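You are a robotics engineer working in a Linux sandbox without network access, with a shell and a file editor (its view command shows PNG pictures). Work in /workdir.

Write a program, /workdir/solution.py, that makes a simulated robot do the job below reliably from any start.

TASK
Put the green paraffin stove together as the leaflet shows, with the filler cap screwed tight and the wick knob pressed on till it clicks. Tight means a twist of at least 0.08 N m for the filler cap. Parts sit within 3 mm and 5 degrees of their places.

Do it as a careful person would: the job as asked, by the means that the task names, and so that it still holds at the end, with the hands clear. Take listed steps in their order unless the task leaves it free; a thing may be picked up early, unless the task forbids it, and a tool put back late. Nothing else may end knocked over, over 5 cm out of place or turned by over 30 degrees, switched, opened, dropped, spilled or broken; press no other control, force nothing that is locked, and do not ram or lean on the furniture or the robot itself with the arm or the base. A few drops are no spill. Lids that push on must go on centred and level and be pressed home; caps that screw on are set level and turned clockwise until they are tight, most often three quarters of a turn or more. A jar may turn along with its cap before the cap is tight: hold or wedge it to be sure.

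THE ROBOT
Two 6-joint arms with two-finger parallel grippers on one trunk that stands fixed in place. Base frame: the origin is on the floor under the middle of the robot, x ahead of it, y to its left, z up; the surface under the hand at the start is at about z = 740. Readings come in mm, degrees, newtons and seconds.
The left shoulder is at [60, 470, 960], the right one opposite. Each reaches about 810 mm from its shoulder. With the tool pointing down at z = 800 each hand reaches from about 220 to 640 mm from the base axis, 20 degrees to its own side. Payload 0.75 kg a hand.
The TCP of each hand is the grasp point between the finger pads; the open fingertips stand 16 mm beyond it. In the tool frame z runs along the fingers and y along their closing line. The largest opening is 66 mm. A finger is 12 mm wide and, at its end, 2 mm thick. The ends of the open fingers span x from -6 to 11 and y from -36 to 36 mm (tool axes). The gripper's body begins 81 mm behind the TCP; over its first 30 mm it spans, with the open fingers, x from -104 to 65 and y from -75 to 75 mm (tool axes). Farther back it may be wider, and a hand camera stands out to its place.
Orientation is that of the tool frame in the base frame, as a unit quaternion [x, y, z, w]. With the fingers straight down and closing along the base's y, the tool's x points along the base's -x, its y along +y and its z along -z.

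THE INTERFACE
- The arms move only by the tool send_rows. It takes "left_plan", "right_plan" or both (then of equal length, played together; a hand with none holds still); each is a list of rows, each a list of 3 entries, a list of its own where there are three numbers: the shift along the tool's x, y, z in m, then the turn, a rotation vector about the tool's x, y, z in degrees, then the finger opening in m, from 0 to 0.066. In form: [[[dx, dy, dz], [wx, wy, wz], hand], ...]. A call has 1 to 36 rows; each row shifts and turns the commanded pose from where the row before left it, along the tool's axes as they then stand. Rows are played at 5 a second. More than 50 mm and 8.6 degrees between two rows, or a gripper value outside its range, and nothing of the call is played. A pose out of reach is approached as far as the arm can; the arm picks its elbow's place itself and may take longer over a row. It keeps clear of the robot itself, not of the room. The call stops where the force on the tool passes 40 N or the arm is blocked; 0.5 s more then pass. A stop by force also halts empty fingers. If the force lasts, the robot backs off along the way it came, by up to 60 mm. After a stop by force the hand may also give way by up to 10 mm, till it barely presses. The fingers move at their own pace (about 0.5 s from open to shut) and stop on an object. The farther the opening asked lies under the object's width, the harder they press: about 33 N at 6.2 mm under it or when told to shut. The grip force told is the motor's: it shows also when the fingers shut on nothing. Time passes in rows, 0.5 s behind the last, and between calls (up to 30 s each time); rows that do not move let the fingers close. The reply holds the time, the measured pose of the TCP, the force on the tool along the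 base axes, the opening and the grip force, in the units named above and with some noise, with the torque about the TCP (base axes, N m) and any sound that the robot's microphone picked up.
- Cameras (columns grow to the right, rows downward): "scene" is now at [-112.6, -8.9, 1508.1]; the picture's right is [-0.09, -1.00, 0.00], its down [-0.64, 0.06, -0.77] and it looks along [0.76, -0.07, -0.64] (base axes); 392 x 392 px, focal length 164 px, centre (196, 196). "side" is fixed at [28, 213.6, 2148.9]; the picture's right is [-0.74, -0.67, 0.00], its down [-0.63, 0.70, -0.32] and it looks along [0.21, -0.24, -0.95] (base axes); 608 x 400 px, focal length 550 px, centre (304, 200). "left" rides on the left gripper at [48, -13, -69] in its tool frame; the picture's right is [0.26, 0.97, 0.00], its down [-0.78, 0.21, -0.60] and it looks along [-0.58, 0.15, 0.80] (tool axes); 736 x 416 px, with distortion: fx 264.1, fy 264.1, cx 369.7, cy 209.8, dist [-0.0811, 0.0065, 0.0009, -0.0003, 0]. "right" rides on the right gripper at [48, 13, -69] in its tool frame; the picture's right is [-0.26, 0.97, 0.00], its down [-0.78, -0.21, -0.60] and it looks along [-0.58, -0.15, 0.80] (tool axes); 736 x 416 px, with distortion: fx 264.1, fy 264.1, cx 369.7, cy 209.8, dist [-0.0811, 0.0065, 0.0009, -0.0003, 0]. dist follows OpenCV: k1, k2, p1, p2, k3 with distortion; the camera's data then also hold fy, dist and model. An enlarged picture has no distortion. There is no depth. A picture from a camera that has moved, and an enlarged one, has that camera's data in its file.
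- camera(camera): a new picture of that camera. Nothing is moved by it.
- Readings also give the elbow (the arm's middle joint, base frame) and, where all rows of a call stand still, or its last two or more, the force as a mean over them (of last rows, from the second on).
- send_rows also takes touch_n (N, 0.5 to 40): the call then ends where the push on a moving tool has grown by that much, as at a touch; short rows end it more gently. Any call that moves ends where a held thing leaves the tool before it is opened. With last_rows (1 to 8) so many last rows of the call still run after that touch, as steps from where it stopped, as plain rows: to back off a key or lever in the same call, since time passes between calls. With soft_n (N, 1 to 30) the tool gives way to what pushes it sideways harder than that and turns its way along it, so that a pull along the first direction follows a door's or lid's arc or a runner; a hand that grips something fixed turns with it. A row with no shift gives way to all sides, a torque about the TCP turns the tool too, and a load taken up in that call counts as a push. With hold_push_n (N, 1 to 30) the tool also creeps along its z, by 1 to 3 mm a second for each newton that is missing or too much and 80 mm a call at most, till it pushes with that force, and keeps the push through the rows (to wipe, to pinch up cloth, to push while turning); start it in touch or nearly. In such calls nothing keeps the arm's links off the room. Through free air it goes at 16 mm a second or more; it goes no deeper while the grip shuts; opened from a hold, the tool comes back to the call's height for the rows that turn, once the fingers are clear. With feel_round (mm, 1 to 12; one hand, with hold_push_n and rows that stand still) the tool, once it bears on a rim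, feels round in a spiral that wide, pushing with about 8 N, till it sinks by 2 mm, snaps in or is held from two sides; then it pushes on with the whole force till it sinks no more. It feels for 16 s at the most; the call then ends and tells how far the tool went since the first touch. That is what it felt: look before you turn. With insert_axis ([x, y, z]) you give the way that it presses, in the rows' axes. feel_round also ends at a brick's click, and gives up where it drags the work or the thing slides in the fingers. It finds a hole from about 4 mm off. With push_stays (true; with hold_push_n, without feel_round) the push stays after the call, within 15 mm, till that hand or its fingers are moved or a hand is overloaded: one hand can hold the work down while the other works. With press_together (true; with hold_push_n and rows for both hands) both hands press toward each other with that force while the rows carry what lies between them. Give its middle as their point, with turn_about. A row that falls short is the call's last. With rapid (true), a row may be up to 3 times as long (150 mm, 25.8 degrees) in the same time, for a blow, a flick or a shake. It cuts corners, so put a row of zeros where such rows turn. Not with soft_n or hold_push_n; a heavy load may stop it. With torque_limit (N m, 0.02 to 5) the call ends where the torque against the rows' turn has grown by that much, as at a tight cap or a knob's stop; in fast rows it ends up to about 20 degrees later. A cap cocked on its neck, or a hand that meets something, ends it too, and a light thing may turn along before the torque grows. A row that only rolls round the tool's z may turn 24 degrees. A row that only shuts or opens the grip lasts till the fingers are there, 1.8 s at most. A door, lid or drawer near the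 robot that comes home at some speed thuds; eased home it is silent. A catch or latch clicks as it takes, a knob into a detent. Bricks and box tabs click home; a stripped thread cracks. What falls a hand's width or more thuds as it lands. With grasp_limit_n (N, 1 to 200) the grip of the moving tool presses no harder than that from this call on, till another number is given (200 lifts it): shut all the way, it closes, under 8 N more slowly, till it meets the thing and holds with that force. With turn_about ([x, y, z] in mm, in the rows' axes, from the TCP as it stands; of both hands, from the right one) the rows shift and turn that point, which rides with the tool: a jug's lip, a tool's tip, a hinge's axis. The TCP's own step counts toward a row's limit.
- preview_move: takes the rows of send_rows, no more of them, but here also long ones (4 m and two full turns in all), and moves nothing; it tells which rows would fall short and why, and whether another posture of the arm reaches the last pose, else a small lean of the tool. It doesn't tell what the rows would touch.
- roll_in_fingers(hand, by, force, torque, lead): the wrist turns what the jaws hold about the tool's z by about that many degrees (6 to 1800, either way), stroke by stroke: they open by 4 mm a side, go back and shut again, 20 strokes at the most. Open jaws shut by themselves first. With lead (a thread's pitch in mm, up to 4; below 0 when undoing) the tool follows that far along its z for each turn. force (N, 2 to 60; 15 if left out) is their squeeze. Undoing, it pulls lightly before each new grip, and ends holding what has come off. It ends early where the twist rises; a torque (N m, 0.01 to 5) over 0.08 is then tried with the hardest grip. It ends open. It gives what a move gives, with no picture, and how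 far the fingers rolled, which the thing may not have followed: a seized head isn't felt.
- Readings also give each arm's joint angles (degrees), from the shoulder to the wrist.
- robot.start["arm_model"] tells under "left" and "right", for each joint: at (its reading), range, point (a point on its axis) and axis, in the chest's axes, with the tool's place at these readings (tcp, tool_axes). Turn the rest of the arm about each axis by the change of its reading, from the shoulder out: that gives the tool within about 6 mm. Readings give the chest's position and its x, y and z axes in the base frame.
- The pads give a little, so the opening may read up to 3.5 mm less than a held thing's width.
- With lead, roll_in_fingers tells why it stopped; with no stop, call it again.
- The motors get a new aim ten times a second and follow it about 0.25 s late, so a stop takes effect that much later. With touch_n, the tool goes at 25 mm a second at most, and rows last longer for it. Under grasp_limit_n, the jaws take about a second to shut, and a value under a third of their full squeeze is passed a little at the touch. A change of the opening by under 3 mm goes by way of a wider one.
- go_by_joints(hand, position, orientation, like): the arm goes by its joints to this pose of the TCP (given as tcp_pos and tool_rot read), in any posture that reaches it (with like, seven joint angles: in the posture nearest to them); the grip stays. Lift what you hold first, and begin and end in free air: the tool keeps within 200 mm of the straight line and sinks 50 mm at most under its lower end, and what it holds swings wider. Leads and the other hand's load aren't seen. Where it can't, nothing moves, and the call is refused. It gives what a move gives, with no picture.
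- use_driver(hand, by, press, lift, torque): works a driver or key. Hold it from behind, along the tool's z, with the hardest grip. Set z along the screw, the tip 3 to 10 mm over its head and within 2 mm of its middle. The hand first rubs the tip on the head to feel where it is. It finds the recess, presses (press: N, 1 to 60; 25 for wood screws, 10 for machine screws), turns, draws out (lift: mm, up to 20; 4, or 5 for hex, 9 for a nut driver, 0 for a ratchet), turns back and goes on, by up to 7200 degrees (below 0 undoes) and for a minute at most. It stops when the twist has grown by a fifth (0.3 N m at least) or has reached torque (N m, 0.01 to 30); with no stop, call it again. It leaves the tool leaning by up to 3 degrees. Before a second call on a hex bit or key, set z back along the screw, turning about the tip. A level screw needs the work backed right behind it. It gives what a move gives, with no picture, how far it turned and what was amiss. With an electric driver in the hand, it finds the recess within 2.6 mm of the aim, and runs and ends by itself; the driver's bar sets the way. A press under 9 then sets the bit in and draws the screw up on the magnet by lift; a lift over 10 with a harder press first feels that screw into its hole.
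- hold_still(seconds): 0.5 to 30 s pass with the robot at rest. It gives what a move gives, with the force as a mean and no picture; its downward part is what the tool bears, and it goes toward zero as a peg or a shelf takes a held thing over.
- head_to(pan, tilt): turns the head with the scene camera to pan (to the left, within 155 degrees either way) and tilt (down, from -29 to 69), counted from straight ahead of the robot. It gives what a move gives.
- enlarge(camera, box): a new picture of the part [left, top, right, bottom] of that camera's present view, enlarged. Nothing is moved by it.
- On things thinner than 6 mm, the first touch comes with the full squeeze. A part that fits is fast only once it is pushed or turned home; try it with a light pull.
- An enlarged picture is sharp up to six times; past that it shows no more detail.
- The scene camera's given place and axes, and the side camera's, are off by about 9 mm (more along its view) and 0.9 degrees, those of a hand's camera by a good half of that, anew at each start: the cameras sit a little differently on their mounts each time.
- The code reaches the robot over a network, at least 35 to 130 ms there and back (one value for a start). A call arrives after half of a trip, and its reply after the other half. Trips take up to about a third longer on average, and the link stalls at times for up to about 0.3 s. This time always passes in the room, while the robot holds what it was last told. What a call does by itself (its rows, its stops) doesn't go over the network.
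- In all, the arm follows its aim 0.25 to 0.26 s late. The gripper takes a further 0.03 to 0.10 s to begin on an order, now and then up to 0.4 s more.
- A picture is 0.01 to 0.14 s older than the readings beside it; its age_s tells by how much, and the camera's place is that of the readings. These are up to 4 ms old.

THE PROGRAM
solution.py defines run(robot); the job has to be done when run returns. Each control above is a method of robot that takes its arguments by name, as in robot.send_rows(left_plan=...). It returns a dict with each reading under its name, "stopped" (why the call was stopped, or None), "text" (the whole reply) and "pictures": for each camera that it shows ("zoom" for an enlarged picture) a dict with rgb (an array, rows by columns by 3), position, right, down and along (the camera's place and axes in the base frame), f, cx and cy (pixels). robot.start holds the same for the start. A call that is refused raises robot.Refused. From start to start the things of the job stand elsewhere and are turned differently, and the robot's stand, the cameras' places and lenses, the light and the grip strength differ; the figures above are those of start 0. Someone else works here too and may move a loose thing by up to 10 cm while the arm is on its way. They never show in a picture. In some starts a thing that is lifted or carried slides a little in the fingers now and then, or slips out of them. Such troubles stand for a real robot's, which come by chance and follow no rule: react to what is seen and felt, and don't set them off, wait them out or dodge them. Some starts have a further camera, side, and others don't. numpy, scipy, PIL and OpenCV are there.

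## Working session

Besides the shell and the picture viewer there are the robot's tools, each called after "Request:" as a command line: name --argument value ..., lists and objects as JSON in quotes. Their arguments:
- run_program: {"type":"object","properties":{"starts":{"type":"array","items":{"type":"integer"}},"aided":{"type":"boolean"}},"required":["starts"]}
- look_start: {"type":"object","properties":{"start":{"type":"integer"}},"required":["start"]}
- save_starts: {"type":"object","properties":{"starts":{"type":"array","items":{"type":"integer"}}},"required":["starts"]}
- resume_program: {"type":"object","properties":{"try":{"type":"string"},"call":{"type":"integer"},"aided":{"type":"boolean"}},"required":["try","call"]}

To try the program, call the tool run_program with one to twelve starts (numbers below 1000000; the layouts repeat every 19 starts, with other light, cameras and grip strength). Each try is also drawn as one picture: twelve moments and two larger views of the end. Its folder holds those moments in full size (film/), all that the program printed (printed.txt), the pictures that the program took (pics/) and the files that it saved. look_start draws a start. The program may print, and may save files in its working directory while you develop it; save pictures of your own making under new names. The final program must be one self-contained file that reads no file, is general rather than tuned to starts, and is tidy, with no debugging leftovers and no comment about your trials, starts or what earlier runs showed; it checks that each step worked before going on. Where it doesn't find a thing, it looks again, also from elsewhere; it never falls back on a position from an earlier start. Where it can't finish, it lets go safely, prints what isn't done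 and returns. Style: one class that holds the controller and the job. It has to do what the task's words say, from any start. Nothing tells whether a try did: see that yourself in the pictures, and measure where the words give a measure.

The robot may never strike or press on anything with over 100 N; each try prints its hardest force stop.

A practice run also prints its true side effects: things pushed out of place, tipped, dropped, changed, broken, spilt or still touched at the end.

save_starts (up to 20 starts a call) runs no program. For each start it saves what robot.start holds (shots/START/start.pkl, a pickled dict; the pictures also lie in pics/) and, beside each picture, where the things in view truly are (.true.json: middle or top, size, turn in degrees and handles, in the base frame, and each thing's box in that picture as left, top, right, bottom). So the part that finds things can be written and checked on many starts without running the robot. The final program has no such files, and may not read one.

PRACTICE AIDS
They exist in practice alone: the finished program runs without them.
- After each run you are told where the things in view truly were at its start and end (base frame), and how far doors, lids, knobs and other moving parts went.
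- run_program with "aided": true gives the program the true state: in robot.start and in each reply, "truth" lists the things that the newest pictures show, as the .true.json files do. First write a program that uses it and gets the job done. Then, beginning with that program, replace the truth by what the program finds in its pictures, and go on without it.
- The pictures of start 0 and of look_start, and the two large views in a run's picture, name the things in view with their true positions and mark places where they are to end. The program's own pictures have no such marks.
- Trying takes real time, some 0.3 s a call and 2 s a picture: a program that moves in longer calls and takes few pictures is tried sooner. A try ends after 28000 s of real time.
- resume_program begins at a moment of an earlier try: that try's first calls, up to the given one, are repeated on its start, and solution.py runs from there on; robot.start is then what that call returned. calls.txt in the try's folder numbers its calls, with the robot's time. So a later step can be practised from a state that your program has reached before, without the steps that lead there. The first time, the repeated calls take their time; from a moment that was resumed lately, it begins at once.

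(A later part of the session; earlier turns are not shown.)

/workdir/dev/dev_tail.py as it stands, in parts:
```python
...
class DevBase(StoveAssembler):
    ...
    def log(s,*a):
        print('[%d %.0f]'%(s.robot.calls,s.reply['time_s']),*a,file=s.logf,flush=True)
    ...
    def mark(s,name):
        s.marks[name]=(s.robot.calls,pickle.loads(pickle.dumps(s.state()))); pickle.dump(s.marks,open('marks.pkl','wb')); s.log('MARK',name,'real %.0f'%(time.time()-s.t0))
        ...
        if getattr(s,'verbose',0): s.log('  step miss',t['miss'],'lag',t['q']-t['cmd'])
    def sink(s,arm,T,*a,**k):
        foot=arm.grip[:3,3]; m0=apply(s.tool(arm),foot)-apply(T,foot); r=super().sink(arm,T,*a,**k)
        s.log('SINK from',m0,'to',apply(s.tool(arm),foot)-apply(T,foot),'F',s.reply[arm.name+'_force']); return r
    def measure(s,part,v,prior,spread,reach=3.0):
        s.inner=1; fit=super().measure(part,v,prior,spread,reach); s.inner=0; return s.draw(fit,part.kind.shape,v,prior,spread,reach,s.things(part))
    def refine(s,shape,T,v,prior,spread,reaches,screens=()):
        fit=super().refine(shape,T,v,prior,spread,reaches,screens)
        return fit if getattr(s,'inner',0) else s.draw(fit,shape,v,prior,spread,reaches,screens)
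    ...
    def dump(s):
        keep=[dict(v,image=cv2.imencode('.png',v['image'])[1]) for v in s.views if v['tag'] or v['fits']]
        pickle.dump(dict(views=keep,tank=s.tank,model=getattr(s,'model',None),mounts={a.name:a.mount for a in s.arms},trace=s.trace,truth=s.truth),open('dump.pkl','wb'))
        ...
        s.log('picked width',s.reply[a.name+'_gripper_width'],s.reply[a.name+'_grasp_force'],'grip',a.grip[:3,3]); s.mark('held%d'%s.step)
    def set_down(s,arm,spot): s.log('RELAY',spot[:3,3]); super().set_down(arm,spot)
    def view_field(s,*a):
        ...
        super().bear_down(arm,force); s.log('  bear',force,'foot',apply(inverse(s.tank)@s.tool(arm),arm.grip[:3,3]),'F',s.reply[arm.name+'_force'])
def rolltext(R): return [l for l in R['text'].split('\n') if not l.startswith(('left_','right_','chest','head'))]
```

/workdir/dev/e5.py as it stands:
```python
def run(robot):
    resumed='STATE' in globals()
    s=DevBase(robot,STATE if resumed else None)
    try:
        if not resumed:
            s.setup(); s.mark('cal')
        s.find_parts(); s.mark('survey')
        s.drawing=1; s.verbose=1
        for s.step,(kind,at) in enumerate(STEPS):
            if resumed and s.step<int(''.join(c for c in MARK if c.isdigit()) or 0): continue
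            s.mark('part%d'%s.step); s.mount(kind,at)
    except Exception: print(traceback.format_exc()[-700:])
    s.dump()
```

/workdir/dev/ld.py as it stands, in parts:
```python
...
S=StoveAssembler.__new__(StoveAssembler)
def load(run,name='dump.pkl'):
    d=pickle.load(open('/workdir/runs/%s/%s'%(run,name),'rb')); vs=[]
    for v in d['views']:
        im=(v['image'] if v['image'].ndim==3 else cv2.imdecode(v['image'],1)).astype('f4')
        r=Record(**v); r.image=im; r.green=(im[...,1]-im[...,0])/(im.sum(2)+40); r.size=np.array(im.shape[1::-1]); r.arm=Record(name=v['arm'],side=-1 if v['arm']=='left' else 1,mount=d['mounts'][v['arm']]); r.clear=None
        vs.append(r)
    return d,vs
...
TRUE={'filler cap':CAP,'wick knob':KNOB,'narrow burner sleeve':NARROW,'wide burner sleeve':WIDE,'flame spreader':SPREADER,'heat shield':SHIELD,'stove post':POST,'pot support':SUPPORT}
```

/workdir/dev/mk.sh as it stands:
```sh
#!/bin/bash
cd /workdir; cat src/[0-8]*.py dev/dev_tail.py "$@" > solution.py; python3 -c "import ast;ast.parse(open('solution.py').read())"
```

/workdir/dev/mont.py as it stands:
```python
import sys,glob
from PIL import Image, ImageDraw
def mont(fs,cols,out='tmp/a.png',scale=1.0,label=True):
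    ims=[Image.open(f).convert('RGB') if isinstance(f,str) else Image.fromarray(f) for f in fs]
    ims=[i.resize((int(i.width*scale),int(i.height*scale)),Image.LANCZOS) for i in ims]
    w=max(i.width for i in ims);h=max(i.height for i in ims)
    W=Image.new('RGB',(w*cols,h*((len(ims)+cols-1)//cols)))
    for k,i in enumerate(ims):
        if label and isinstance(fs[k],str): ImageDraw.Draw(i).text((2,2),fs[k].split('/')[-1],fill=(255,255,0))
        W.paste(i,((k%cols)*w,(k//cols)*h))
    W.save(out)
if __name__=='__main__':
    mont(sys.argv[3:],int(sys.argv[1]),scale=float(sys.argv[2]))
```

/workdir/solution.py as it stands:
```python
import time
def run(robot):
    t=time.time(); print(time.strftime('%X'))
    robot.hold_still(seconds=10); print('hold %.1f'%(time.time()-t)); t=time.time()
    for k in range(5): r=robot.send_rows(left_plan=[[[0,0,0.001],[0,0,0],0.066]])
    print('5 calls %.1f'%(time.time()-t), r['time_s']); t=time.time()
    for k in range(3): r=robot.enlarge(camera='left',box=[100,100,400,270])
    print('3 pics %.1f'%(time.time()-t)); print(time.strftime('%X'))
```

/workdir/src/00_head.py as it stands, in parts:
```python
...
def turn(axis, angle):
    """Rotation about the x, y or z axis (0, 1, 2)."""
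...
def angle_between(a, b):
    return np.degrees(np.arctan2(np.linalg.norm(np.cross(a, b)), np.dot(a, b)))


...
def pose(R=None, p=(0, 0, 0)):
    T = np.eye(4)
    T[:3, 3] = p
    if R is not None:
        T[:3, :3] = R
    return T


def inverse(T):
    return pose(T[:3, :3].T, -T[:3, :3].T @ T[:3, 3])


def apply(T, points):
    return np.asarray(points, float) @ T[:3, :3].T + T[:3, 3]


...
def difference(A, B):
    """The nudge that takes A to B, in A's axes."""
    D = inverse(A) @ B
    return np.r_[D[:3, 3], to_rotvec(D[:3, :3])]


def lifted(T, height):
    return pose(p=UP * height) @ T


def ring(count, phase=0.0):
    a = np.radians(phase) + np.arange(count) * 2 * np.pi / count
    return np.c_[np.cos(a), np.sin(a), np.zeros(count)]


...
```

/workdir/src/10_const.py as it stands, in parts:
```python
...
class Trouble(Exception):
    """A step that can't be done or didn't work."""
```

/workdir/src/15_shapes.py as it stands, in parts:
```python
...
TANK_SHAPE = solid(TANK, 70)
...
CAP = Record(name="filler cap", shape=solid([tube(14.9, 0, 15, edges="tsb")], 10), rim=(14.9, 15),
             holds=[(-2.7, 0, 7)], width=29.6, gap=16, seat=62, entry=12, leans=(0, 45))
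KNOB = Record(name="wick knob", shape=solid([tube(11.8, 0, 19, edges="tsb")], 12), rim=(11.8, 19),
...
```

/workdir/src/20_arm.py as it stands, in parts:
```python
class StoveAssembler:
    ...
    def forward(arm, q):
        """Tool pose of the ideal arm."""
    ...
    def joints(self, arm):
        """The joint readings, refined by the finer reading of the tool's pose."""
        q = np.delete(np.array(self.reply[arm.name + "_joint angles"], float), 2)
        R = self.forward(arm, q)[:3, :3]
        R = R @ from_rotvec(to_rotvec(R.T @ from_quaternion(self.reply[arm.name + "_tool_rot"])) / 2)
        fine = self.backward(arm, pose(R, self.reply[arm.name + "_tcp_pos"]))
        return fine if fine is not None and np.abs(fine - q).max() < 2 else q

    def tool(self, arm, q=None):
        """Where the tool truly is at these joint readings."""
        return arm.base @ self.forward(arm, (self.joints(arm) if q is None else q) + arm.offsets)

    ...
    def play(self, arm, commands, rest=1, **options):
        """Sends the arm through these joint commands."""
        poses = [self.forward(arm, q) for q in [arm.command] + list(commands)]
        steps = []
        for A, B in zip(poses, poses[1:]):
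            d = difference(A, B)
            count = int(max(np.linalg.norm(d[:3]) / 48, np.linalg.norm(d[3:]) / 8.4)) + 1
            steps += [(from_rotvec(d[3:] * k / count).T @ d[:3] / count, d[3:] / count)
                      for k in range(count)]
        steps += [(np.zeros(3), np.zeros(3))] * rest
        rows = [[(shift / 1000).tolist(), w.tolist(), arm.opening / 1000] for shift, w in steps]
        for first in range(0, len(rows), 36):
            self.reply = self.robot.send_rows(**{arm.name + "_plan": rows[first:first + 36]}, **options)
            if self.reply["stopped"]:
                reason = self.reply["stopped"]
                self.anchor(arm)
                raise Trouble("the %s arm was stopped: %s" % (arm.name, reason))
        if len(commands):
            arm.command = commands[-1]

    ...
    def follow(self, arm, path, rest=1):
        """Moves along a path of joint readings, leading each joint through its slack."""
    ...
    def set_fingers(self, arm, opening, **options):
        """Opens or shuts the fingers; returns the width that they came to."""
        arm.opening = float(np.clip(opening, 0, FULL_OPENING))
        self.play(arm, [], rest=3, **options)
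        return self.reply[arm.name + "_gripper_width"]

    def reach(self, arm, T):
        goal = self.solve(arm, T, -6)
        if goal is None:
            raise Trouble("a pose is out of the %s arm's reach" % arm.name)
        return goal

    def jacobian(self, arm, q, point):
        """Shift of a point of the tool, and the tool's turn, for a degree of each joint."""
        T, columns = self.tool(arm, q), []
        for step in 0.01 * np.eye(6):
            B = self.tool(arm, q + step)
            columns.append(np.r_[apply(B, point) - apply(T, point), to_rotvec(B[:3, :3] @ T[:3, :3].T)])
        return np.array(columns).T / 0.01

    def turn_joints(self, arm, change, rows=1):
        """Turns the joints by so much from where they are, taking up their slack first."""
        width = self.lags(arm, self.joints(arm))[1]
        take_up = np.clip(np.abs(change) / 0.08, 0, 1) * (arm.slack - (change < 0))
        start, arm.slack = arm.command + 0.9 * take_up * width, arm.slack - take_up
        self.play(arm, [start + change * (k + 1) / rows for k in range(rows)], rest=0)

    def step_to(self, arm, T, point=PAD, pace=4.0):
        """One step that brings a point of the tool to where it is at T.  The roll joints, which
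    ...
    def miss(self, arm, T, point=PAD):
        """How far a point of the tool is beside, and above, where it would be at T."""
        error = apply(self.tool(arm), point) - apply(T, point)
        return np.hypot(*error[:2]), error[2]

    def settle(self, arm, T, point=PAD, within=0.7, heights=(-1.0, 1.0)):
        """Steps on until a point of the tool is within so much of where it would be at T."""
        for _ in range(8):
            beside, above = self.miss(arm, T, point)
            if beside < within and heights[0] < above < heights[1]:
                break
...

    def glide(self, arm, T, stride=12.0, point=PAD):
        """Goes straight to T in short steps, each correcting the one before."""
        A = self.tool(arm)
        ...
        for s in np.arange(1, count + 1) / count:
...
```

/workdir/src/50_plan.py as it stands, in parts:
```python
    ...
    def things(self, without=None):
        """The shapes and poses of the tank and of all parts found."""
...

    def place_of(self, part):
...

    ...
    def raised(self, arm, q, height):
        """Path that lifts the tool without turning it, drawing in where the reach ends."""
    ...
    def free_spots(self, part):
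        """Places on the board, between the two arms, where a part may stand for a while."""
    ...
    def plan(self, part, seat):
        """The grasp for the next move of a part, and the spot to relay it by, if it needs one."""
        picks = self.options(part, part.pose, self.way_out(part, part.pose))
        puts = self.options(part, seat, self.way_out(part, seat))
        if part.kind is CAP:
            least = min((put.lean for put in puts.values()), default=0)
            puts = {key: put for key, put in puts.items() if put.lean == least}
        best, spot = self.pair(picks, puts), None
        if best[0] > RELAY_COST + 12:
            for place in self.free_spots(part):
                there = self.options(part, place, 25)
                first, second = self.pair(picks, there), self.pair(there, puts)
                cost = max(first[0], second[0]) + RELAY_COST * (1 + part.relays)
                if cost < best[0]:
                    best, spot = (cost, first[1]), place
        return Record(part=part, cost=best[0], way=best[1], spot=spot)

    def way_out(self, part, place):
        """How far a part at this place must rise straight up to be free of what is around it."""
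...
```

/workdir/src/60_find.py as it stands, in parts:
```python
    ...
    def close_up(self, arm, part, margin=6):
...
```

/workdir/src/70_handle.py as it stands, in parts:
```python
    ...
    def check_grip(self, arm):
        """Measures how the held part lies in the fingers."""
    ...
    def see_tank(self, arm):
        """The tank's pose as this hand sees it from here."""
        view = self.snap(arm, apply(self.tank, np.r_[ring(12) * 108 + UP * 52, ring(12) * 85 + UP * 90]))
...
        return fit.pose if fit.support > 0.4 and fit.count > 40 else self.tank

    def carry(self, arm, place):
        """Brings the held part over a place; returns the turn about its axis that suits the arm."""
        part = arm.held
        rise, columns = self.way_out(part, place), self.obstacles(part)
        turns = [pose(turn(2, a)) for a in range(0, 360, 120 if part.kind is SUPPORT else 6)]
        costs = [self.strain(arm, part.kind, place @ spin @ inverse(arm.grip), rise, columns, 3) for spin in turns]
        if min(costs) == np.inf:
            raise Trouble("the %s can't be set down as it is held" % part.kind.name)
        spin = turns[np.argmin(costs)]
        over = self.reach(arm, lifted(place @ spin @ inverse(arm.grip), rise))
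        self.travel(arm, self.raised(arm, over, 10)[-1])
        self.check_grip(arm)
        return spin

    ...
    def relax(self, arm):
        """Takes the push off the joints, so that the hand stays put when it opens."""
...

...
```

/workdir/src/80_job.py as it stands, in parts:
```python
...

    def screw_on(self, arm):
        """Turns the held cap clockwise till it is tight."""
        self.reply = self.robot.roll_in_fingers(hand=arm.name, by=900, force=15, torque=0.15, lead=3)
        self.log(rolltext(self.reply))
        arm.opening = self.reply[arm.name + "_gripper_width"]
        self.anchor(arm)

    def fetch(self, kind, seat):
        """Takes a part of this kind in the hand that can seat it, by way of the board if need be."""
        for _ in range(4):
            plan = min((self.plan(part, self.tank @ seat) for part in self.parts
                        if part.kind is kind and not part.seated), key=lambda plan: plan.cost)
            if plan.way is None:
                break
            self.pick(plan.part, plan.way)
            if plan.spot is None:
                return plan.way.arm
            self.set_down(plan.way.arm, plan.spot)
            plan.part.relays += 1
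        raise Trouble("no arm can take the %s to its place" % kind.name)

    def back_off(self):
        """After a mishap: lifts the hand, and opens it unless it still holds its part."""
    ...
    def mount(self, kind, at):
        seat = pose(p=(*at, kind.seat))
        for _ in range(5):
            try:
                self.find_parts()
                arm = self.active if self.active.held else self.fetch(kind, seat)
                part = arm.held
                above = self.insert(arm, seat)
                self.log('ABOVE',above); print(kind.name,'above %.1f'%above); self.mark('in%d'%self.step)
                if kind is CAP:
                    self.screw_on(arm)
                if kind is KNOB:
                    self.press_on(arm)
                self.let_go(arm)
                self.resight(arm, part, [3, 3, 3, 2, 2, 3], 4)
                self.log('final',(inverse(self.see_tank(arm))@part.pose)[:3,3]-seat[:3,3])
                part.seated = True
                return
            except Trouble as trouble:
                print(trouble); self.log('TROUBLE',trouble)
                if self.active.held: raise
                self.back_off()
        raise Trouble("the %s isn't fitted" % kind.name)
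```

```bash
cd /workdir; cat > tmp/l2.py <<'E'
exec(open('dev/ld.py').read())
np.set_printoptions(precision=2,suppress=True,linewidth=200,formatter={'float':lambda x:'%5.2f'%x})
d=pickle.load(open('runs/%s/dump.pkl'%sys.argv[1],'rb'))
name=sys.argv[2]; side=-1 if name=='left' else 1
arm=Record(side=side,shoulder=np.array(SHOULDER)*[1,-side,1],base=np.eye(4),offsets=np.zeros(6))
tr=[t for t in d['trace'] if t['arm']==name]
for a,b in zip(tr,tr[1:]):
    J=S.jacobian(arm,b['q'],np.zeros(3))
    tau=np.degrees(J[:3].T@np.array(b['F']))/1000+J[3:].T@np.array(b['M'])
    lag=b['q']-b['cmd']; ex=tau/JOINT_STIFFNESS
    print(b['n'],'dq',b['q']-a['q'],'ex',ex,'res',lag-ex,'cart',J[:3]@(lag-ex),J[3:]@(lag-ex))
E
python3 tmp/l2.py 014_start3 left
```

```text
107 dq [58.42 69.74 -39.63 -1.97 -23.12 79.08] ex [ 0.27  0.16  0.96  1.15  4.74  0.00] res [-0.58  0.05 -0.65 -0.84 -3.97 -0.43] cart [14.86 -11.71  2.32] [-3.74 -2.70 -0.25]
109 dq [-0.01  0.03 -0.10  0.01 -0.04 -0.06] ex [ 0.36  0.28  1.09  1.53  4.77  0.16] res [-0.68 -0.04 -0.88 -1.21 -4.04 -0.65] cart [17.48 -12.25  4.31] [-3.93 -3.17 -0.51]
110 dq [ 0.22  1.46  0.85 -0.06 -2.80  0.33] ex [-0.25 -0.45 -0.40  0.04 -0.43  0.28] res [ 0.07  0.83  0.23  0.22  0.54 -0.44] cart [-3.53  4.21 -8.82] [ 1.37  0.91 -0.40]
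111 dq [ 0.04  1.33  0.34  0.03 -1.06 -0.01] ex [-0.37 -0.46 -0.39 -0.70 -0.29 -0.16] res [ 0.29  0.90 -0.10  0.99  0.81 -0.01] cart [-7.37  1.76 -7.88] [ 1.05  1.52  0.12]
112 dq [ 0.03  0.60  0.24 -0.02 -0.78  0.06] ex [ 0.54 -0.49 -0.39  0.66 -0.23 -0.15] res [-0.55  1.04 -0.08 -0.40  0.74  0.04] cart [ 3.45  7.52 -9.06] [ 1.68  0.42  0.45]
113 dq [ 0.02  0.31  0.46  0.01 -0.82  0.02] ex [ 1.02 -0.41 -0.34  1.64 -0.24  0.06] res [-0.90  0.87  0.14 -1.36  0.66 -0.15] cart [ 8.77 10.82 -8.49] [ 2.05 -0.36  0.18]
114 dq [-0.19  0.61 -0.11  0.03 -0.76  0.03] ex [ 0.59 -0.43 -0.40  1.22 -0.50  0.22] res [-0.53  0.94  0.09 -0.91  0.92 -0.29] cart [ 4.02  9.51 -8.90] [ 2.12  0.14 -0.13]
116 dq [ 0.07  0.08  0.54 -0.21 -0.81  0.23] ex [-0.90 -0.44 -0.44 -1.04 -0.65  0.11] res [ 0.72  0.67  0.63  1.13  0.53  0.06] cart [-12.47  2.28 -9.10] [ 1.18  1.71 -0.13]
117 dq [ 0.12  0.32 -0.03  0.00  0.57 -0.17] ex [-0.38  0.22  0.91 -0.01  3.71  0.15] res [ 0.19 -0.15  0.13  0.11 -4.27 -0.16] cart [ 4.47 -14.15  0.20] [-3.92 -1.75 -0.43]
118 dq [ 0.08  0.22 -0.58 -0.01 -0.02 -0.02] ex [-0.76  0.26  1.06 -1.20  4.76 -0.29] res [ 0.62 -0.03 -0.10  1.29 -4.72  0.27] cart [-1.46 -19.82  0.06] [-4.89 -1.05  0.08]
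119 dq [ 0.01  0.22 -0.52 -0.02  0.12  0.02] ex [-0.47  0.38  1.21 -0.54  4.93  0.09] res [ 0.53  0.07 -0.76  0.61 -4.65 -0.09] cart [ 2.66 -21.46  2.26] [-5.05 -1.80 -0.50]
120 dq [-0.01 -0.09  0.17  0.04  0.08  0.02] ex [-0.58  0.14  0.64 -1.42  2.58 -0.31] res [ 0.74  0.23  0.08  1.53 -3.24  0.34] cart [-6.18 -14.30 -2.97] [-3.26 -0.04  0.17]
121 dq [-0.19  0.09 -0.13  0.06  0.32 -0.02] ex [ 0.14 -0.01  0.36 -0.08  1.60 -0.05] res [-0.07  0.46  0.39  0.25 -2.30  0.05] cart [ 1.68 -3.90 -6.36] [-1.41 -0.41  0.16]
122 dq [ 0.03  0.01 -0.12  0.01  0.49 -0.10] ex [-0.10  0.27  0.90 -0.62  3.52 -0.26] res [-0.08  0.20 -0.13  0.79 -3.92  0.16] cart [ 4.34 -13.18 -1.88] [-3.79 -1.03  0.47]
123 dq [ 0.06 -0.02 -0.13  0.04 -0.10 -0.01] ex [-0.84  0.28  1.06 -1.18  4.84 -0.26] res [ 0.67  0.17 -0.37  1.40 -4.57  0.16] cart [-1.92 -20.51 -0.64] [-4.86 -0.94 -0.03]
124 dq [ 0.00 -0.01  0.00  0.01 -0.43 -0.04] ex [-0.19  0.03  0.50  0.23  2.54 -0.08] res [ 0.02  0.41  0.19 -0.01 -2.71 -0.07] cart [ 2.88 -6.40 -5.01] [-1.90 -0.90 -0.17]
125 dq [-0.03 -0.75 -0.00 -0.02  1.29  0.07] ex [-0.07  0.67  0.27 -0.00 -0.96 -0.01] res [-0.09  1.96  0.50  0.21  0.82 -0.07] cart [-5.06 10.66 -20.32] [ 2.86  1.62  0.13]
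126 dq [ 0.02 -0.54 -0.21 -0.05  0.30  0.03] ex [ 0.31  0.69  0.30  1.11 -0.84  0.09] res [-0.47  2.05  0.49 -0.96  0.70 -0.14] cart [ 1.66 13.48 -21.10] [ 3.30  0.66 -0.05]
128 dq [-8.27 -15.81 11.86 -1.25  3.17 -103.90] ex [ 0.71 -0.39 -0.35  0.31 -0.10 -0.19] res [-0.52  0.10  0.93 -0.22  0.08  0.36] cart [ 1.11  7.41 -5.33] [ 1.02  0.45  0.80]
131 dq [-0.08  1.26  0.15  0.06 -0.66 -0.16] ex [ 0.00 -0.22  0.06  0.05  1.28  0.02] res [ 0.15  0.32  0.42  0.10 -1.10 -0.02] cart [-0.82 -1.81 -4.83] [-0.36 -0.11 -0.19]
132 dq [ 0.01  0.76 -0.03  0.03 -0.81  0.02] ex [ 0.39 -0.38 -0.29  0.54  0.11 -0.09] res [-0.22  0.72  0.45 -0.36  0.30  0.10] cart [-0.26  5.70 -8.15] [ 1.39  0.55  0.20]
133 dq [-0.04  0.03  0.68  0.00 -1.25  0.00] ex [ 0.25 -0.34 -0.39  0.07 -0.51  0.26] res [-0.08  0.63  0.63  0.12  0.48 -0.24] cart [-3.34  5.44 -8.36] [ 1.38  1.08 -0.09]
134 dq [ 0.00 -0.02  0.46 -0.06 -0.16  0.02] ex [ 0.02 -0.26 -0.08 -0.19  0.16 -0.04] res [ 0.12  0.34  0.77  0.33 -1.01  0.07] cart [-2.61 -0.03 -6.70] [-0.10  0.32  0.03]
135 dq [ 0.00  0.44 -0.33 -0.00  0.61 -0.00] ex [ 0.28  0.19  1.02  0.93  3.97  0.20] res [-0.23 -0.12  0.12 -0.80 -4.49 -0.16] cart [12.12 -10.11 -0.06] [-3.32 -3.06 -0.49]
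136 dq [ 0.01  0.07 -0.06  0.04 -0.51  0.01] ex [-0.37  0.19  1.05  0.31  4.66 -0.04] res [ 0.37 -0.05  0.20 -0.13 -4.87  0.08] cart [ 6.58 -14.94 -1.03] [-3.86 -2.70 -0.59]
137 dq [-0.00  0.03 -0.05  0.00  0.02 -0.00] ex [-0.15  0.14  0.92  0.97  4.12  0.26] res [ 0.15  0.03  0.28 -0.79 -4.27 -0.22] cart [ 8.40 -10.40 -1.90] [-2.89 -2.76 -0.91]
138 dq [ 0.00  0.04 -0.07  0.00  0.03  0.00] ex [-0.37  0.10  0.79  0.20  3.58  0.05] res [ 0.36  0.10  0.34 -0.03 -3.70 -0.01] cart [ 3.52 -10.76 -2.88] [-2.70 -1.80 -0.57]
139 dq [ 0.03  0.00 -0.00 -0.08 -0.04  0.06] ex [-0.63  0.10  0.61 -0.88  2.69  0.02] res [ 0.65  0.11  0.52  0.98 -3.24  0.07] cart [-2.66 -11.83 -3.84] [-2.70 -0.69 -0.35]
140 dq [ 0.03  0.03 -0.15  0.04  0.33  0.06] ex [-0.52  0.26  1.06  0.27  3.93  0.01] res [ 0.55 -0.02 -0.08 -0.13 -4.38  0.14] cart [ 5.26 -15.70  0.06] [-3.67 -2.58 -0.69]
141 dq [ 0.11  0.33 -0.05 -0.09 -0.49  0.06] ex [-0.27 -0.49 -0.16 -0.44  1.14 -0.23] res [ 0.40  0.68  0.46  0.49 -0.96  0.40] cart [-4.52 -2.44 -8.13] [-0.13  0.47  0.14]
142 dq [ 0.06  0.28  0.01  0.05 -0.29  0.01] ex [-0.03 -0.63 -0.34 -0.24  0.67 -0.21] res [ 0.22  0.71  0.41  0.34 -0.16  0.36] cart [-4.24  0.94 -8.03] [ 0.60  0.78  0.28]
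```

```bash
cd /workdir; python3 - <<'E'
p='src/70_handle.py'
s=open(p).read()
a=s.index("    def sink("); b=s.index("    def set_down(")
s=s[:a]+'''    def sink(self, arm, T, push=2.5):
        """Lowers the tool to T and a little against it; returns how far above T it came to rest."""
        start, last = self.tool(arm), self.joints(arm)
        height = above = first = self.miss(arm, T, arm.grip[:3, 3])[1]
        while height > -push and above - height < push + 1:
            height = max(height - 4.5, -push)
            goal = self.reach(arm, lifted(start, height - first))
            self.turn_joints(arm, goal - last, 2)
            last, above = goal, self.miss(arm, T, arm.grip[:3, 3])[1]
        return above

    def enter(self, arm, T):
        """Eases the held part into the mouth of its guide; False if it stands on the rim."""
        foot, entry = arm.grip[:3, 3], arm.held.kind.entry
        self.settle(arm, lifted(T, entry + 2.2), foot, 0.4, (-1.6, 1.2))
        for _ in range(4):
            above = self.miss(arm, T, foot)[1]
            if above < entry - 2:
                return True
            self.step_to(arm, lifted(T, above - 1.8), foot)
        return self.miss(arm, T, foot)[1] < entry - 2

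    def insert(self, arm, seat):
        """Lowers the held part onto a seat of the tank; returns how far above it it came to rest."""
        entry = arm.held.kind.entry
        seat = seat @ self.carry(arm, self.tank @ seat)
        T = self.see_tank(arm) @ seat @ inverse(arm.grip)
        if self.miss(arm, T)[1] > entry + 35:
            self.glide(arm, lifted(T, entry + 14), 14, arm.grip[:3, 3])
            self.check_grip(arm)
            T = self.see_tank(arm) @ seat @ inverse(arm.grip)
        for shift in np.r_[np.zeros((2, 3)), 0.9 * ring(4)]:
            T = pose(p=shift) @ T
            self.glide(arm, lifted(T, entry + 8), 14, arm.grip[:3, 3])
            self.step_to(arm, lifted(T, entry + 4), arm.grip[:3, 3])
            if self.enter(arm, T):
                return self.sink(arm, T)
            self.relax(arm)
            self.glide(arm, lifted(self.tool(arm), 10))
            self.check_grip(arm)
            T = self.see_tank(arm) @ seat @ inverse(arm.grip)
        raise Trouble("the %s won't go in" % arm.held.kind.name)

'''+s[b:]
s=s.replace('''        fit = self.refine(TANK_SHAPE, self.tank, view, self.tank, [1.2, 1.2, 0.8, 0.2, 0.2, 0.3],
                          (3, 2, 1.2, 0.7, 0.5), self.things(TANK_SHAPE))
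        return fit.pose if fit.support > 0.4 and fit.count > 40 else self.tank
''','''        fit = self.refine(TANK_SHAPE, self.tank, view, self.tank, [1.5, 1.5, 0.8, 0.2, 0.2, 1.2],
                          (4, 3, 2, 1.2, 0.7, 0.5), self.things(TANK_SHAPE))
        if fit.support < 0.35 or fit.count < 40:
            raise Trouble("the tank isn't where it was seen")
        x, y, _, _, _, yaw = difference(self.tank, fit.pose)
        self.tank = self.tank @ pose(turn(2, yaw), (x / 2, y / 2, 0))
        return fit.pose
''')
open(p,'w').write(s)
p='src/15_shapes.py'
s=open(p).read().replace("seat=62, entry=12","seat=69.5, entry=4.5")
open(p,'w').write(s)
p='src/70_handle.py'
s=open(p).read()
s=s.replace('''        spin = turns[np.argmin(costs)]
''','''        if part.kind is CAP:
            costs = [cost + arm.side * self.reach(arm, place @ spin @ inverse(arm.grip))[5] / 10
                     if cost < np.inf else cost for cost, spin in zip(costs, turns)]
        spin = turns[np.argmin(costs)]
''')
open(p,'w').write(s)
p='src/80_job.py'
s=open(p).read()
a=s.index("    def screw_on("); b=s.index("    def fetch(")
s=s[:a]+'''    def roll(self, arm, angle, rows):
        """Turns the hand clockwise about its own axis; returns the twist that resists, in N m."""
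        self.turn_joints(arm, np.r_[np.zeros(5), arm.side * angle], rows)
        return arm.side * (arm.command - self.joints(arm))[5] * JOINT_STIFFNESS[5]

    def screw_on(self, arm):
        """Turns the held cap clockwise till it is tight."""
        total = 0
        for stroke in range(5):
            self.set_fingers(arm, 0, grasp_limit_n=10)
            while arm.side * self.joints(arm)[5] < JOINT_HIGH[5] - 22:
                twist = self.roll(arm, 20, 4); total += 20
                self.log('  roll',total,'twist %.3f'%twist,'M',self.reply[arm.name+'_ft_torque'],'F',self.reply[arm.name+'_force'],'w',self.reply[arm.name+'_gripper_width'],self.reply[arm.name+'_grasp_force'],'foot',apply(inverse(self.tank)@self.tool(arm),arm.grip[:3,3]))
                if twist > 0.17:
                    self.play(arm,[],3); self.log('  rest twist',arm.side * (arm.command - self.joints(arm))[5] * JOINT_STIFFNESS[5],self.reply[arm.name+'_ft_torque'])
                    self.roll(arm,-0.5,1)
                    self.set_fingers(arm, CAP.width + 10, grasp_limit_n=200)
                    return
            self.relax(arm)
            self.set_fingers(arm, CAP.width + 10)
            self.roll(arm, -300, 16)
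            v=self.close_up(arm,arm.held,10); fit=self.measure(arm.held,v,v.tool@arm.grip,[2,2,3,1,1,1],4); arm.grip=inverse(v.tool)@fit.pose
            self.log('cap at',(inverse(self.tank)@fit.pose)[:3,3],'grip',arm.grip[:3,3])
            T=self.tool(arm); T=pose(p=fit.pose[:3,3]-apply(T,[0,0,21.5]))@T
            self.step_to(arm,lifted(T,1),np.array([0,0,21.5])); self.settle(arm,T,np.array([0,0,21.5]))
            arm.grip=inverse(self.tool(arm))@fit.pose
        self.set_fingers(arm, CAP.width + 10, grasp_limit_n=200)

'''+s[b:]
s=s.replace('''                if self.active.held: raise
                self.back_off()
''','''                if self.active.held:
                    self.log('giving up on it'); part=self.active.held
                    self.follow(self.active, self.raised(self.active, self.joints(self.active), self.way_out(part,self.place_of(part))+20))
                    self.set_down(self.active, self.free_spots(part)[0]); part.seated=True; return
                self.back_off()
''')
open(p,'w').write(s)
p='dev/dev_tail.py'
s=open(p).read()
s=s.replace("def rolltext","""    def enter(s,arm,T):
        r=super().enter(arm,T); s.log('ENTER',r,apply(s.tool(arm),arm.grip[:3,3])-apply(T,arm.grip[:3,3]),'tilt %.1f'%angle_between((s.tool(arm)@arm.grip)[:3,2],UP)); return r
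def rolltext""")
open(p,'w').write(s)
p='dev/e5.py'
s=open(p).read().replace("s.mark('part%d'%s.step); s.mount(kind,at)","s.mark('part%d'%s.step)\n            try: s.mount(kind,at)\n            except Trouble as t: print('FAILED',t); s.log('FAILED',t)")
open(p,'w').write(s)
E
grep -n "def play" -A16 src/20_arm.py | head -5; dev/mk.sh dev/e5.py
```

```text
81:    def play(self, arm, commands, rest=1, **options):
82-        """Sends the arm through these joint commands."""
83-        poses = [self.forward(arm, q) for q in [arm.command] + list(commands)]
84-        steps = []
85-        for A, B in zip(poses, poses[1:]):
```

```bash
cd /workdir; python3 - <<'E'
p='src/20_arm.py'
s=open(p).read()
s=s.replace('''            d = difference(A, B)
            count = int(max(np.linalg.norm(d[:3]) / 48, np.linalg.norm(d[3:]) / 8.4)) + 1
''','''            d = difference(A, B).round(7)
            count = int(max(np.linalg.norm(d[:3]) / 48, np.linalg.norm(d[3:]) / (8.4 if d[:5].any() else 23))) + 1
''')
open(p,'w').write(s)
p='src/80_job.py'
s=open(p).read()
s=s.replace("            self.set_fingers(arm, 0, grasp_limit_n=10)\n","            self.set_fingers(arm, 0, grasp_limit_n=10)\n            self.bear_down(arm, 3)\n")
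open(p,'w').write(s)
E
cat > dev/mock.py <<'E'
# kinematic dry run of the job on the 19 layouts: no physics, no pictures
import sys,pickle,json,glob,time,traceback
exec(open('/workdir/dev/ld.py').read())
class FakeRobot:
    Refused=ZeroDivisionError
    def __init__(s,start): s.start=start
class Mock(StoveAssembler):
    def __init__(s,n):
        st=pickle.load(open('/workdir/shots/%d/start.pkl'%n,'rb')); s.q={}; super().__init__(FakeRobot(st)); s.reply=dict(st,text='click'); s.t=0; s.calls=0; s.pics=0; s.notes=[]
        tr={}
        for f in glob.glob('/workdir/shots/%d/pics/*.true.json'%n):
            d=json.load(open(f))
            for t in (d if isinstance(d,list) else d['things']): tr[t['name'],tuple(t['centre'])]=t
        tk=next(t for t in tr.values() if t['name']=='stove tank'); s.tank=pose(p=[*tk['centre'][:2],752])
        for t in tr.values():
            if t['name'] in TRUE and TRUE[t['name']] is not POST:
                p=next(p for p in s.parts if p.kind is TRUE[t['name']]); p.pose=pose(turn(2,t['yaw']+(90 if p.kind is SUPPORT else 0)),[*t['centre'][:2],752])
        for p,x in zip([p for p in s.parts if p.kind is POST],(-95,-40,15)): p.pose=s.tank@pose(p=(x,-315,0)); s.holders.append(p.pose)
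        for p in s.parts:
            if p.pose is None: p.pose=s.free_spots(p)[-1]; s.notes.append('invented '+p.kind.name)
        for a in s.arms: s.q[a.name]=PARKED.copy(); a.command=PARKED.copy()
        s.active=s.arms[0]; s.turned=0
    def joints(s,arm): return s.q[arm.name] if arm.name in s.q else super().joints(arm)
    def lags(s,arm,q): return np.zeros(6),np.zeros(6)
    def play(s,arm,commands,rest=1,**o):
        P=[s.forward(arm,q) for q in [arm.command]+list(commands)]
        rows=sum(int(max(np.linalg.norm(d[:3])/48,np.linalg.norm(d[3:])/(8.4 if d[:5].any() else 23)))+1 for d in (difference(A,B).round(7) for A,B in zip(P,P[1:])))+rest
        s.t+=0.2*rows+0.6; s.calls+=1
        if len(commands): arm.command=commands[-1]; s.q[arm.name]=commands[-1].copy()
        s.reply.update({arm.name+'_gripper_width':max(arm.opening,s.width-1 if hasattr(s,'width') else 0),arm.name+'_ft_torque':0,arm.name+'_force':0,arm.name+'_grasp_force':0})
    def anchor(s,arm): pass
    def snap(s,arm,points=None): s.pics+=1; s.t+=0.3; return Record(tool=s.tool(arm),pose=s.tool(arm)@arm.mount,arm=arm)
    def measure(s,part,view,guess,spread,reach=3): return Record(pose=guess,support=0.7,count=100)
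    def refine(s,shape,T,*a,**k): return Record(pose=T,support=0.7,count=100)
    def sink(s,arm,T,push=0): return super().sink(arm,T,0.01)
    def bear_down(s,arm,f): s.t+=1.2
    def roll(s,arm,angle,rows,*a,**k):
        super().roll(arm,angle,rows,*a,**k); s.turned+=max(angle,0); return 0.3*(s.turned>500)
    def pick(s,part,way):
        s.width=part.kind.width; s.notes.append('%s:%s%d/%.0f'%(part.kind.name.split()[-1][:4] if 'sleeve' not in part.kind.name else part.kind.name[:4],way.arm.name[0],way.lean,way.cost)); super().pick(part,way)
    def set_down(s,arm,spot): s.notes[-1]+='*'; super().set_down(arm,spot)
    def log(s,*a):
        if a[0] in('TROUBLE','FAILED'): s.notes.append('!!'+str(a[1]))
    def mark(s,*a): pass
if __name__=='__main__':
  import io,contextlib
  for n in [int(a) for a in sys.argv[1:]] or range(19):
    t0=time.time(); s=Mock(n)
    with contextlib.redirect_stdout(io.StringIO()):
        for s.step,(kind,at) in enumerate(STEPS):
            try: s.mount(kind,at)
            except Trouble as t: s.notes.append('FAILED '+str(t))
    print(n,s.tank[:2,3],'%.0fs %dcalls %dpics cpu%.0f'%(s.t,s.calls,s.pics,time.time()-t0),' '.join(s.notes),flush=True)
E
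export OMP_NUM_THREADS=1; (timeout 560 python3 dev/mock.py 0 12 10 2 > tmp/m1.txt 2>&1 &  timeout 560 python3 dev/mock.py 9 7 4 15 > tmp/m2.txt 2>&1; wait); cat tmp/m1.txt tmp/m2.txt
```

```text
0 [425. -30.] 552s 392calls 79pics cpu7 cap:r0/12 knob:r15/12 narr:l15/5 wide:l20/9 spre:r10/4 shie:r0/3 post:r20/6 post:r15/5 post:r0/3 supp:l20/6
12 [475.  20.] 543s 379calls 77pics cpu7 cap:r0/4 knob:r10/10 narr:l15/5 wide:l20/6 spre:l15/5 shie:r25/6 post:r35/12 post:r30/11 post:r5/4 supp:l15/7
10 [525.  20.] 641s 441calls 85pics cpu16 cap:r35/10* cap:l0/6 knob:r20/8 narr:l20/5 wide:l30/11 spre:r30/11 shie:r35/9 post:r45/17 post:r0/3* post:l5/4 post:r15/5 supp:l25/10
2 [475. 170.] 635s 440calls 87pics cpu14 cap:l0/5 knob:r20/11* knob:l5/5 narr:l0/3 wide:l15/5 spre:l20/5 shie:r25/7* shie:l0/3 post:l30/10 post:r0/3* post:l0/3 post:r35/13 supp:l0/3
9 [475. 270.] 534s 384calls 79pics cpu8 cap:l15/11* cap:l0/3 knob:l0/3 narr:l5/4 wide:l0/3 spre:l10/7 shie:l30/8 post:l10/4 post:l20/6 post:l25/6 supp:l0/3
7 [525. 170.] 756s 521calls 99pics cpu23 cap:l10/4* cap:l0/3 knob:r30/13* knob:l20/7 narr:l20/5 wide:l5/4 spre:r15/13* spre:l15/5 shie:r45/22* shie:l35/18 post:l40/11 post:r0/3* post:l0/3 post:r0/4* post:l0/3 supp:l0/3
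4 [425. 120.] 656s 462calls 89pics cpu18 cap:r25/8* cap:l0/5 knob:r20/11 narr:l0/3 wide:l0/3 spre:l20/7 shie:l20/5 post:r0/3* post:l0/3 post:r0/3* post:l0/3 post:r20/5 supp:l0/3
15 [475. 120.] 716s 495calls 93pics cpu26 cap:r5/4* cap:l0/4 knob:r30/11 narr:l20/6 wide:l0/3 spre:l10/4 shie:r25/8* shie:l0/4 post:r0/3* post:l15/5 post:r0/3* post:l0/3 post:r25/6 supp:l0/3
```

```bash
cd /workdir; dev/mk.sh dev/e5.py
```

```text
(no output)
```

Request:
run_program --starts '[0,12,9,7]' --aided true

```text
start 0: the program ran to its end; ended at 509 s after 294 calls; force stops 1, the hardest at 40 N; side effects: none; picture: runs/016_start0/film.png
truly, at the start (base frame, mm): narrow burner sleeve middle [353.0, 226.0, 791.0], turned -135.0 degrees; wide burner sleeve middle [344.0, 310.0, 789.0], turned -172.0 degrees; flame spreader middle [573.0, -147.0, 764.0], turned -104.0 degrees; heat shield middle [557.0, -292.0, 791.0], turned 112.0 degrees; stove post middle [330.0, -345.0, 808.0], turned -90.0 degrees; stove post middle [385.0, -345.0, 808.0], turned -90.0 degrees; stove post middle [440.0, -345.0, 808.0], turned -90.0 degrees; pot support middle [527.0, 206.0, 763.0], turned 7.0 degrees; filler cap middle [282.0, -330.0, 759.0], turned -73.0 degrees; wick knob middle [392.0, -376.0, 761.0], turned 85.0 degrees; stove tank middle [425.0, -30.0, 796.0], turned -90.0 degrees; stove work board middle [445.0, -30.0, 756.0], turned -90.0 degrees
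truly, at the end (base frame, mm): narrow burner sleeve middle [353.0, 226.0, 791.0], turned -135.0 degrees; wide burner sleeve middle [344.0, 310.0, 789.0], turned -172.0 degrees; flame spreader middle [573.0, -147.0, 764.0], turned -104.0 degrees; heat shield middle [557.0, -292.0, 791.0], turned 112.0 degrees; stove post middle [330.0, -345.0, 808.0], turned -90.0 degrees; stove post middle [385.0, -345.0, 808.0], turned -90.0 degrees; stove post middle [440.0, -345.0, 808.0], turned -90.0 degrees; pot support middle [527.0, 206.0, 763.0], turned 7.0 degrees; filler cap middle [343.0, -27.0, 826.0], turned 146.0 degrees; wick knob middle [499.0, -68.0, 834.0], turned 13.0 degrees; stove tank middle [426.0, -33.0, 803.0], turned -93.0 degrees; stove work board middle [445.0, -30.0, 756.0], turned -90.0 degrees
filler cap above -0.3
wick knob above 1.7
the right arm was stopped: stopped in row 3 (right hand): the force on the tool passed its limit at 40 N (the readings are from after the stop); the commanded pose is now the measured one
FAILED the right arm was stopped: stopped in row 5 (right hand): the held thing left the tool; the commanded pose is now the measured one
the wick knob isn't in the fingers
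FAILED the wick knob isn't in the fingers
the wick knob isn't in the fingers
FAILED the wick knob isn't in the fingers
the wick knob isn't in the fingers
FAILED the wick knob isn't in the fingers
the wick knob can't be set down as it is held
FAILED the wick knob isn't in the fingers
the wick knob isn't in the fingers
FAILED the wick knob isn't in the fingers
the wick knob isn't in the fingers
FAILED the wick knob isn't in the fingers
the wick knob isn't in the fingers
FAILED the wick knob isn't in the fingers
the wick knob isn't in the fingers
FAILED the wick knob isn't in the fingers

start 12: the program ran to its end; ended at 522 s after 308 calls; force stops 0; side effects: none; picture: runs/016_start12/film.png
truly, at the start (base frame, mm): narrow burner sleeve middle [380.0, 190.0, 791.0], turned 83.0 degrees; wide burner sleeve middle [517.0, 179.0, 789.0], turned -97.0 degrees; flame spreader middle [326.0, 55.0, 764.0], turned 91.0 degrees; heat shield middle [547.0, -159.0, 791.0], turned -172.0 degrees; stove post middle [380.0, -295.0, 808.0], turned -90.0 degrees; stove post middle [435.0, -295.0, 808.0], turned -90.0 degrees; stove post middle [490.0, -295.0, 808.0], turned -90.0 degrees; pot support middle [589.0, 328.0, 763.0], turned 91.0 degrees; filler cap middle [448.0, -154.0, 759.0], turned 106.0 degrees; wick knob middle [435.0, -258.0, 761.0], turned -79.0 degrees; stove tank middle [475.0, 20.0, 796.0], turned -90.0 degrees; stove work board middle [495.0, 20.0, 756.0], turned -90.0 degrees
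truly, at the end (base frame, mm): narrow burner sleeve middle [380.0, 190.0, 791.0], turned 83.0 degrees; wide burner sleeve middle [517.0, 179.0, 789.0], turned -97.0 degrees; flame spreader middle [326.0, 55.0, 764.0], turned 91.0 degrees; heat shield middle [547.0, -159.0, 791.0], turned -172.0 degrees; stove post middle [380.0, -295.0, 808.0], turned -90.0 degrees; stove post middle [435.0, -295.0, 808.0], turned -90.0 degrees; stove post middle [490.0, -295.0, 808.0], turned -90.0 degrees; pot support middle [589.0, 328.0, 763.0], turned 91.0 degrees; filler cap middle [394.0, 22.0, 823.0], turned -123.0 degrees; wick knob middle [516.0, -52.0, 828.0], turned 65.0 degrees; stove tank middle [476.0, 21.0, 796.0], turned -91.0 degrees; stove work board middle [495.0, 20.0, 756.0], turned -90.0 degrees
truly, parts that move: yellow box inner wall turns from 90 (shut) to 0 (open) degrees: 0 at the start, 0 to 0 on the way, 0 at the end
filler cap above -0.1
wick knob above 11.5
the right arm was stopped: stopped in row 3 (right hand): the held thing left the tool; the commanded pose is now the measured one
FAILED the wick knob isn't in the fingers
the wick knob isn't in the fingers
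FAILED the wick knob isn't in the fingers
the wick knob isn't in the fingers
FAILED the wick knob isn't in the fingers
the wick knob can't be set down as it is held
FAILED the wick knob isn't in the fingers
the wick knob can't be set down as it is held
FAILED the wick knob isn't in the fingers
the wick knob can't be set down as it is held
FAILED the wick knob isn't in the fingers
the wick knob can't be set down as it is held
FAILED the wick knob isn't in the fingers
the wick knob isn't in the fingers
FAILED the wick knob isn't in the fingers
the wick knob can't be set down as it is held
FAILED the wick knob isn't in the fingers

start 9: the program ran to its end; ended at 459 s after 152 calls; force stops 0; side effects: none; picture: runs/016_start9/film.png
truly, at the start (base frame, mm): narrow burner sleeve middle [624.0, 293.0, 791.0], turned -159.0 degrees; wide burner sleeve middle [380.0, 487.0, 789.0], turned 125.0 degrees; flame spreader middle [329.0, -66.0, 764.0], turned -84.0 degrees; heat shield middle [594.0, 40.0, 791.0], turned 178.0 degrees; stove post middle [380.0, -45.0, 808.0], turned -90.0 degrees; stove post middle [435.0, -45.0, 808.0], turned -90.0 degrees; stove post middle [490.0, -45.0, 808.0], turned -90.0 degrees; pot support middle [562.0, 568.0, 763.0], turned 26.0 degrees; filler cap middle [624.0, 219.0, 759.0], turned 110.0 degrees; wick knob middle [330.0, 105.0, 761.0], turned 39.0 degrees; stove tank middle [475.0, 270.0, 796.0], turned -90.0 degrees; stove work board middle [495.0, 270.0, 756.0], turned -90.0 degrees
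truly, at the end (base frame, mm): narrow burner sleeve middle [624.0, 293.0, 791.0], turned -159.0 degrees; wide burner sleeve middle [380.0, 487.0, 789.0], turned 125.0 degrees; flame spreader middle [329.0, -66.0, 764.0], turned -84.0 degrees; heat shield middle [594.0, 40.0, 791.0], turned 178.0 degrees; stove post middle [380.0, -45.0, 808.0], turned -90.0 degrees; stove post middle [435.0, -45.0, 808.0], turned -90.0 degrees; stove post middle [490.0, -45.0, 808.0], turned -90.0 degrees; pot support middle [562.0, 568.0, 763.0], turned 26.0 degrees; filler cap middle [624.0, 219.0, 759.0], turned 110.0 degrees; wick knob middle [330.0, 105.0, 761.0], turned 39.0 degrees; stove tank middle [475.0, 270.0, 796.0], turned -90.0 degrees; stove work board middle [495.0, 270.0, 756.0], turned -90.0 degrees; stove leaflet middle [830.0, 248.0, 873.0], turned -85.0 degrees
Traceback (most recent call last):
  File "solution.py", line 1404, in run
    s.find_parts(); s.mark('survey')
    ~~~~~~~~~~~~^^
  File "solution.py", line 1043, in find_parts
    raise Trouble("not to be found: " + ", ".join(missing))
<run_path>.Trouble: not to be found: pot support

start 7: the program ran to its end; ended at 448 s after 152 calls; force stops 0; side effects: none; picture: runs/016_start7/film.png
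truly, at the start (base frame, mm): narrow burner sleeve middle [677.0, 289.0, 791.0], turned 17.0 degrees; wide burner sleeve middle [405.0, 430.0, 789.0], turned 18.0 degrees; flame spreader middle [552.0, -67.0, 764.0], turned -98.0 degrees; heat shield middle [666.0, -33.0, 791.0], turned 108.0 degrees; stove post middle [430.0, -145.0, 808.0], turned -90.0 degrees; stove post middle [485.0, -145.0, 808.0], turned -90.0 degrees; stove post middle [540.0, -145.0, 808.0], turned -90.0 degrees; pot support middle [562.0, 469.0, 763.0], turned 165.0 degrees; filler cap middle [388.0, -26.0, 759.0], turned -122.0 degrees; wick knob middle [647.0, -135.0, 761.0], turned 178.0 degrees; stove tank middle [525.0, 170.0, 796.0], turned -90.0 degrees; stove work board middle [545.0, 170.0, 756.0], turned -90.0 degrees
truly, at the end (base frame, mm): narrow burner sleeve middle [677.0, 289.0, 791.0], turned 17.0 degrees; wide burner sleeve middle [405.0, 430.0, 789.0], turned 18.0 degrees; flame spreader middle [552.0, -67.0, 764.0], turned -98.0 degrees; heat shield middle [666.0, -33.0, 791.0], turned 108.0 degrees; stove post middle [430.0, -145.0, 808.0], turned -90.0 degrees; stove post middle [485.0, -145.0, 808.0], turned -90.0 degrees; stove post middle [540.0, -145.0, 808.0], turned -90.0 degrees; pot support middle [562.0, 469.0, 763.0], turned 165.0 degrees; filler cap middle [388.0, -26.0, 759.0], turned -122.0 degrees; wick knob middle [647.0, -135.0, 761.0], turned 178.0 degrees; stove tank middle [525.0, 170.0, 796.0], turned -90.0 degrees; stove work board middle [545.0, 170.0, 756.0], turned -90.0 degrees
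Traceback (most recent call last):
  File "solution.py", line 1404, in run
    s.find_parts(); s.mark('survey')
    ~~~~~~~~~~~~^^
  File "solution.py", line 1043, in find_parts
    raise Trouble("not to be found: " + ", ".join(missing))
<run_path>.Trouble: not to be found: pot support
```

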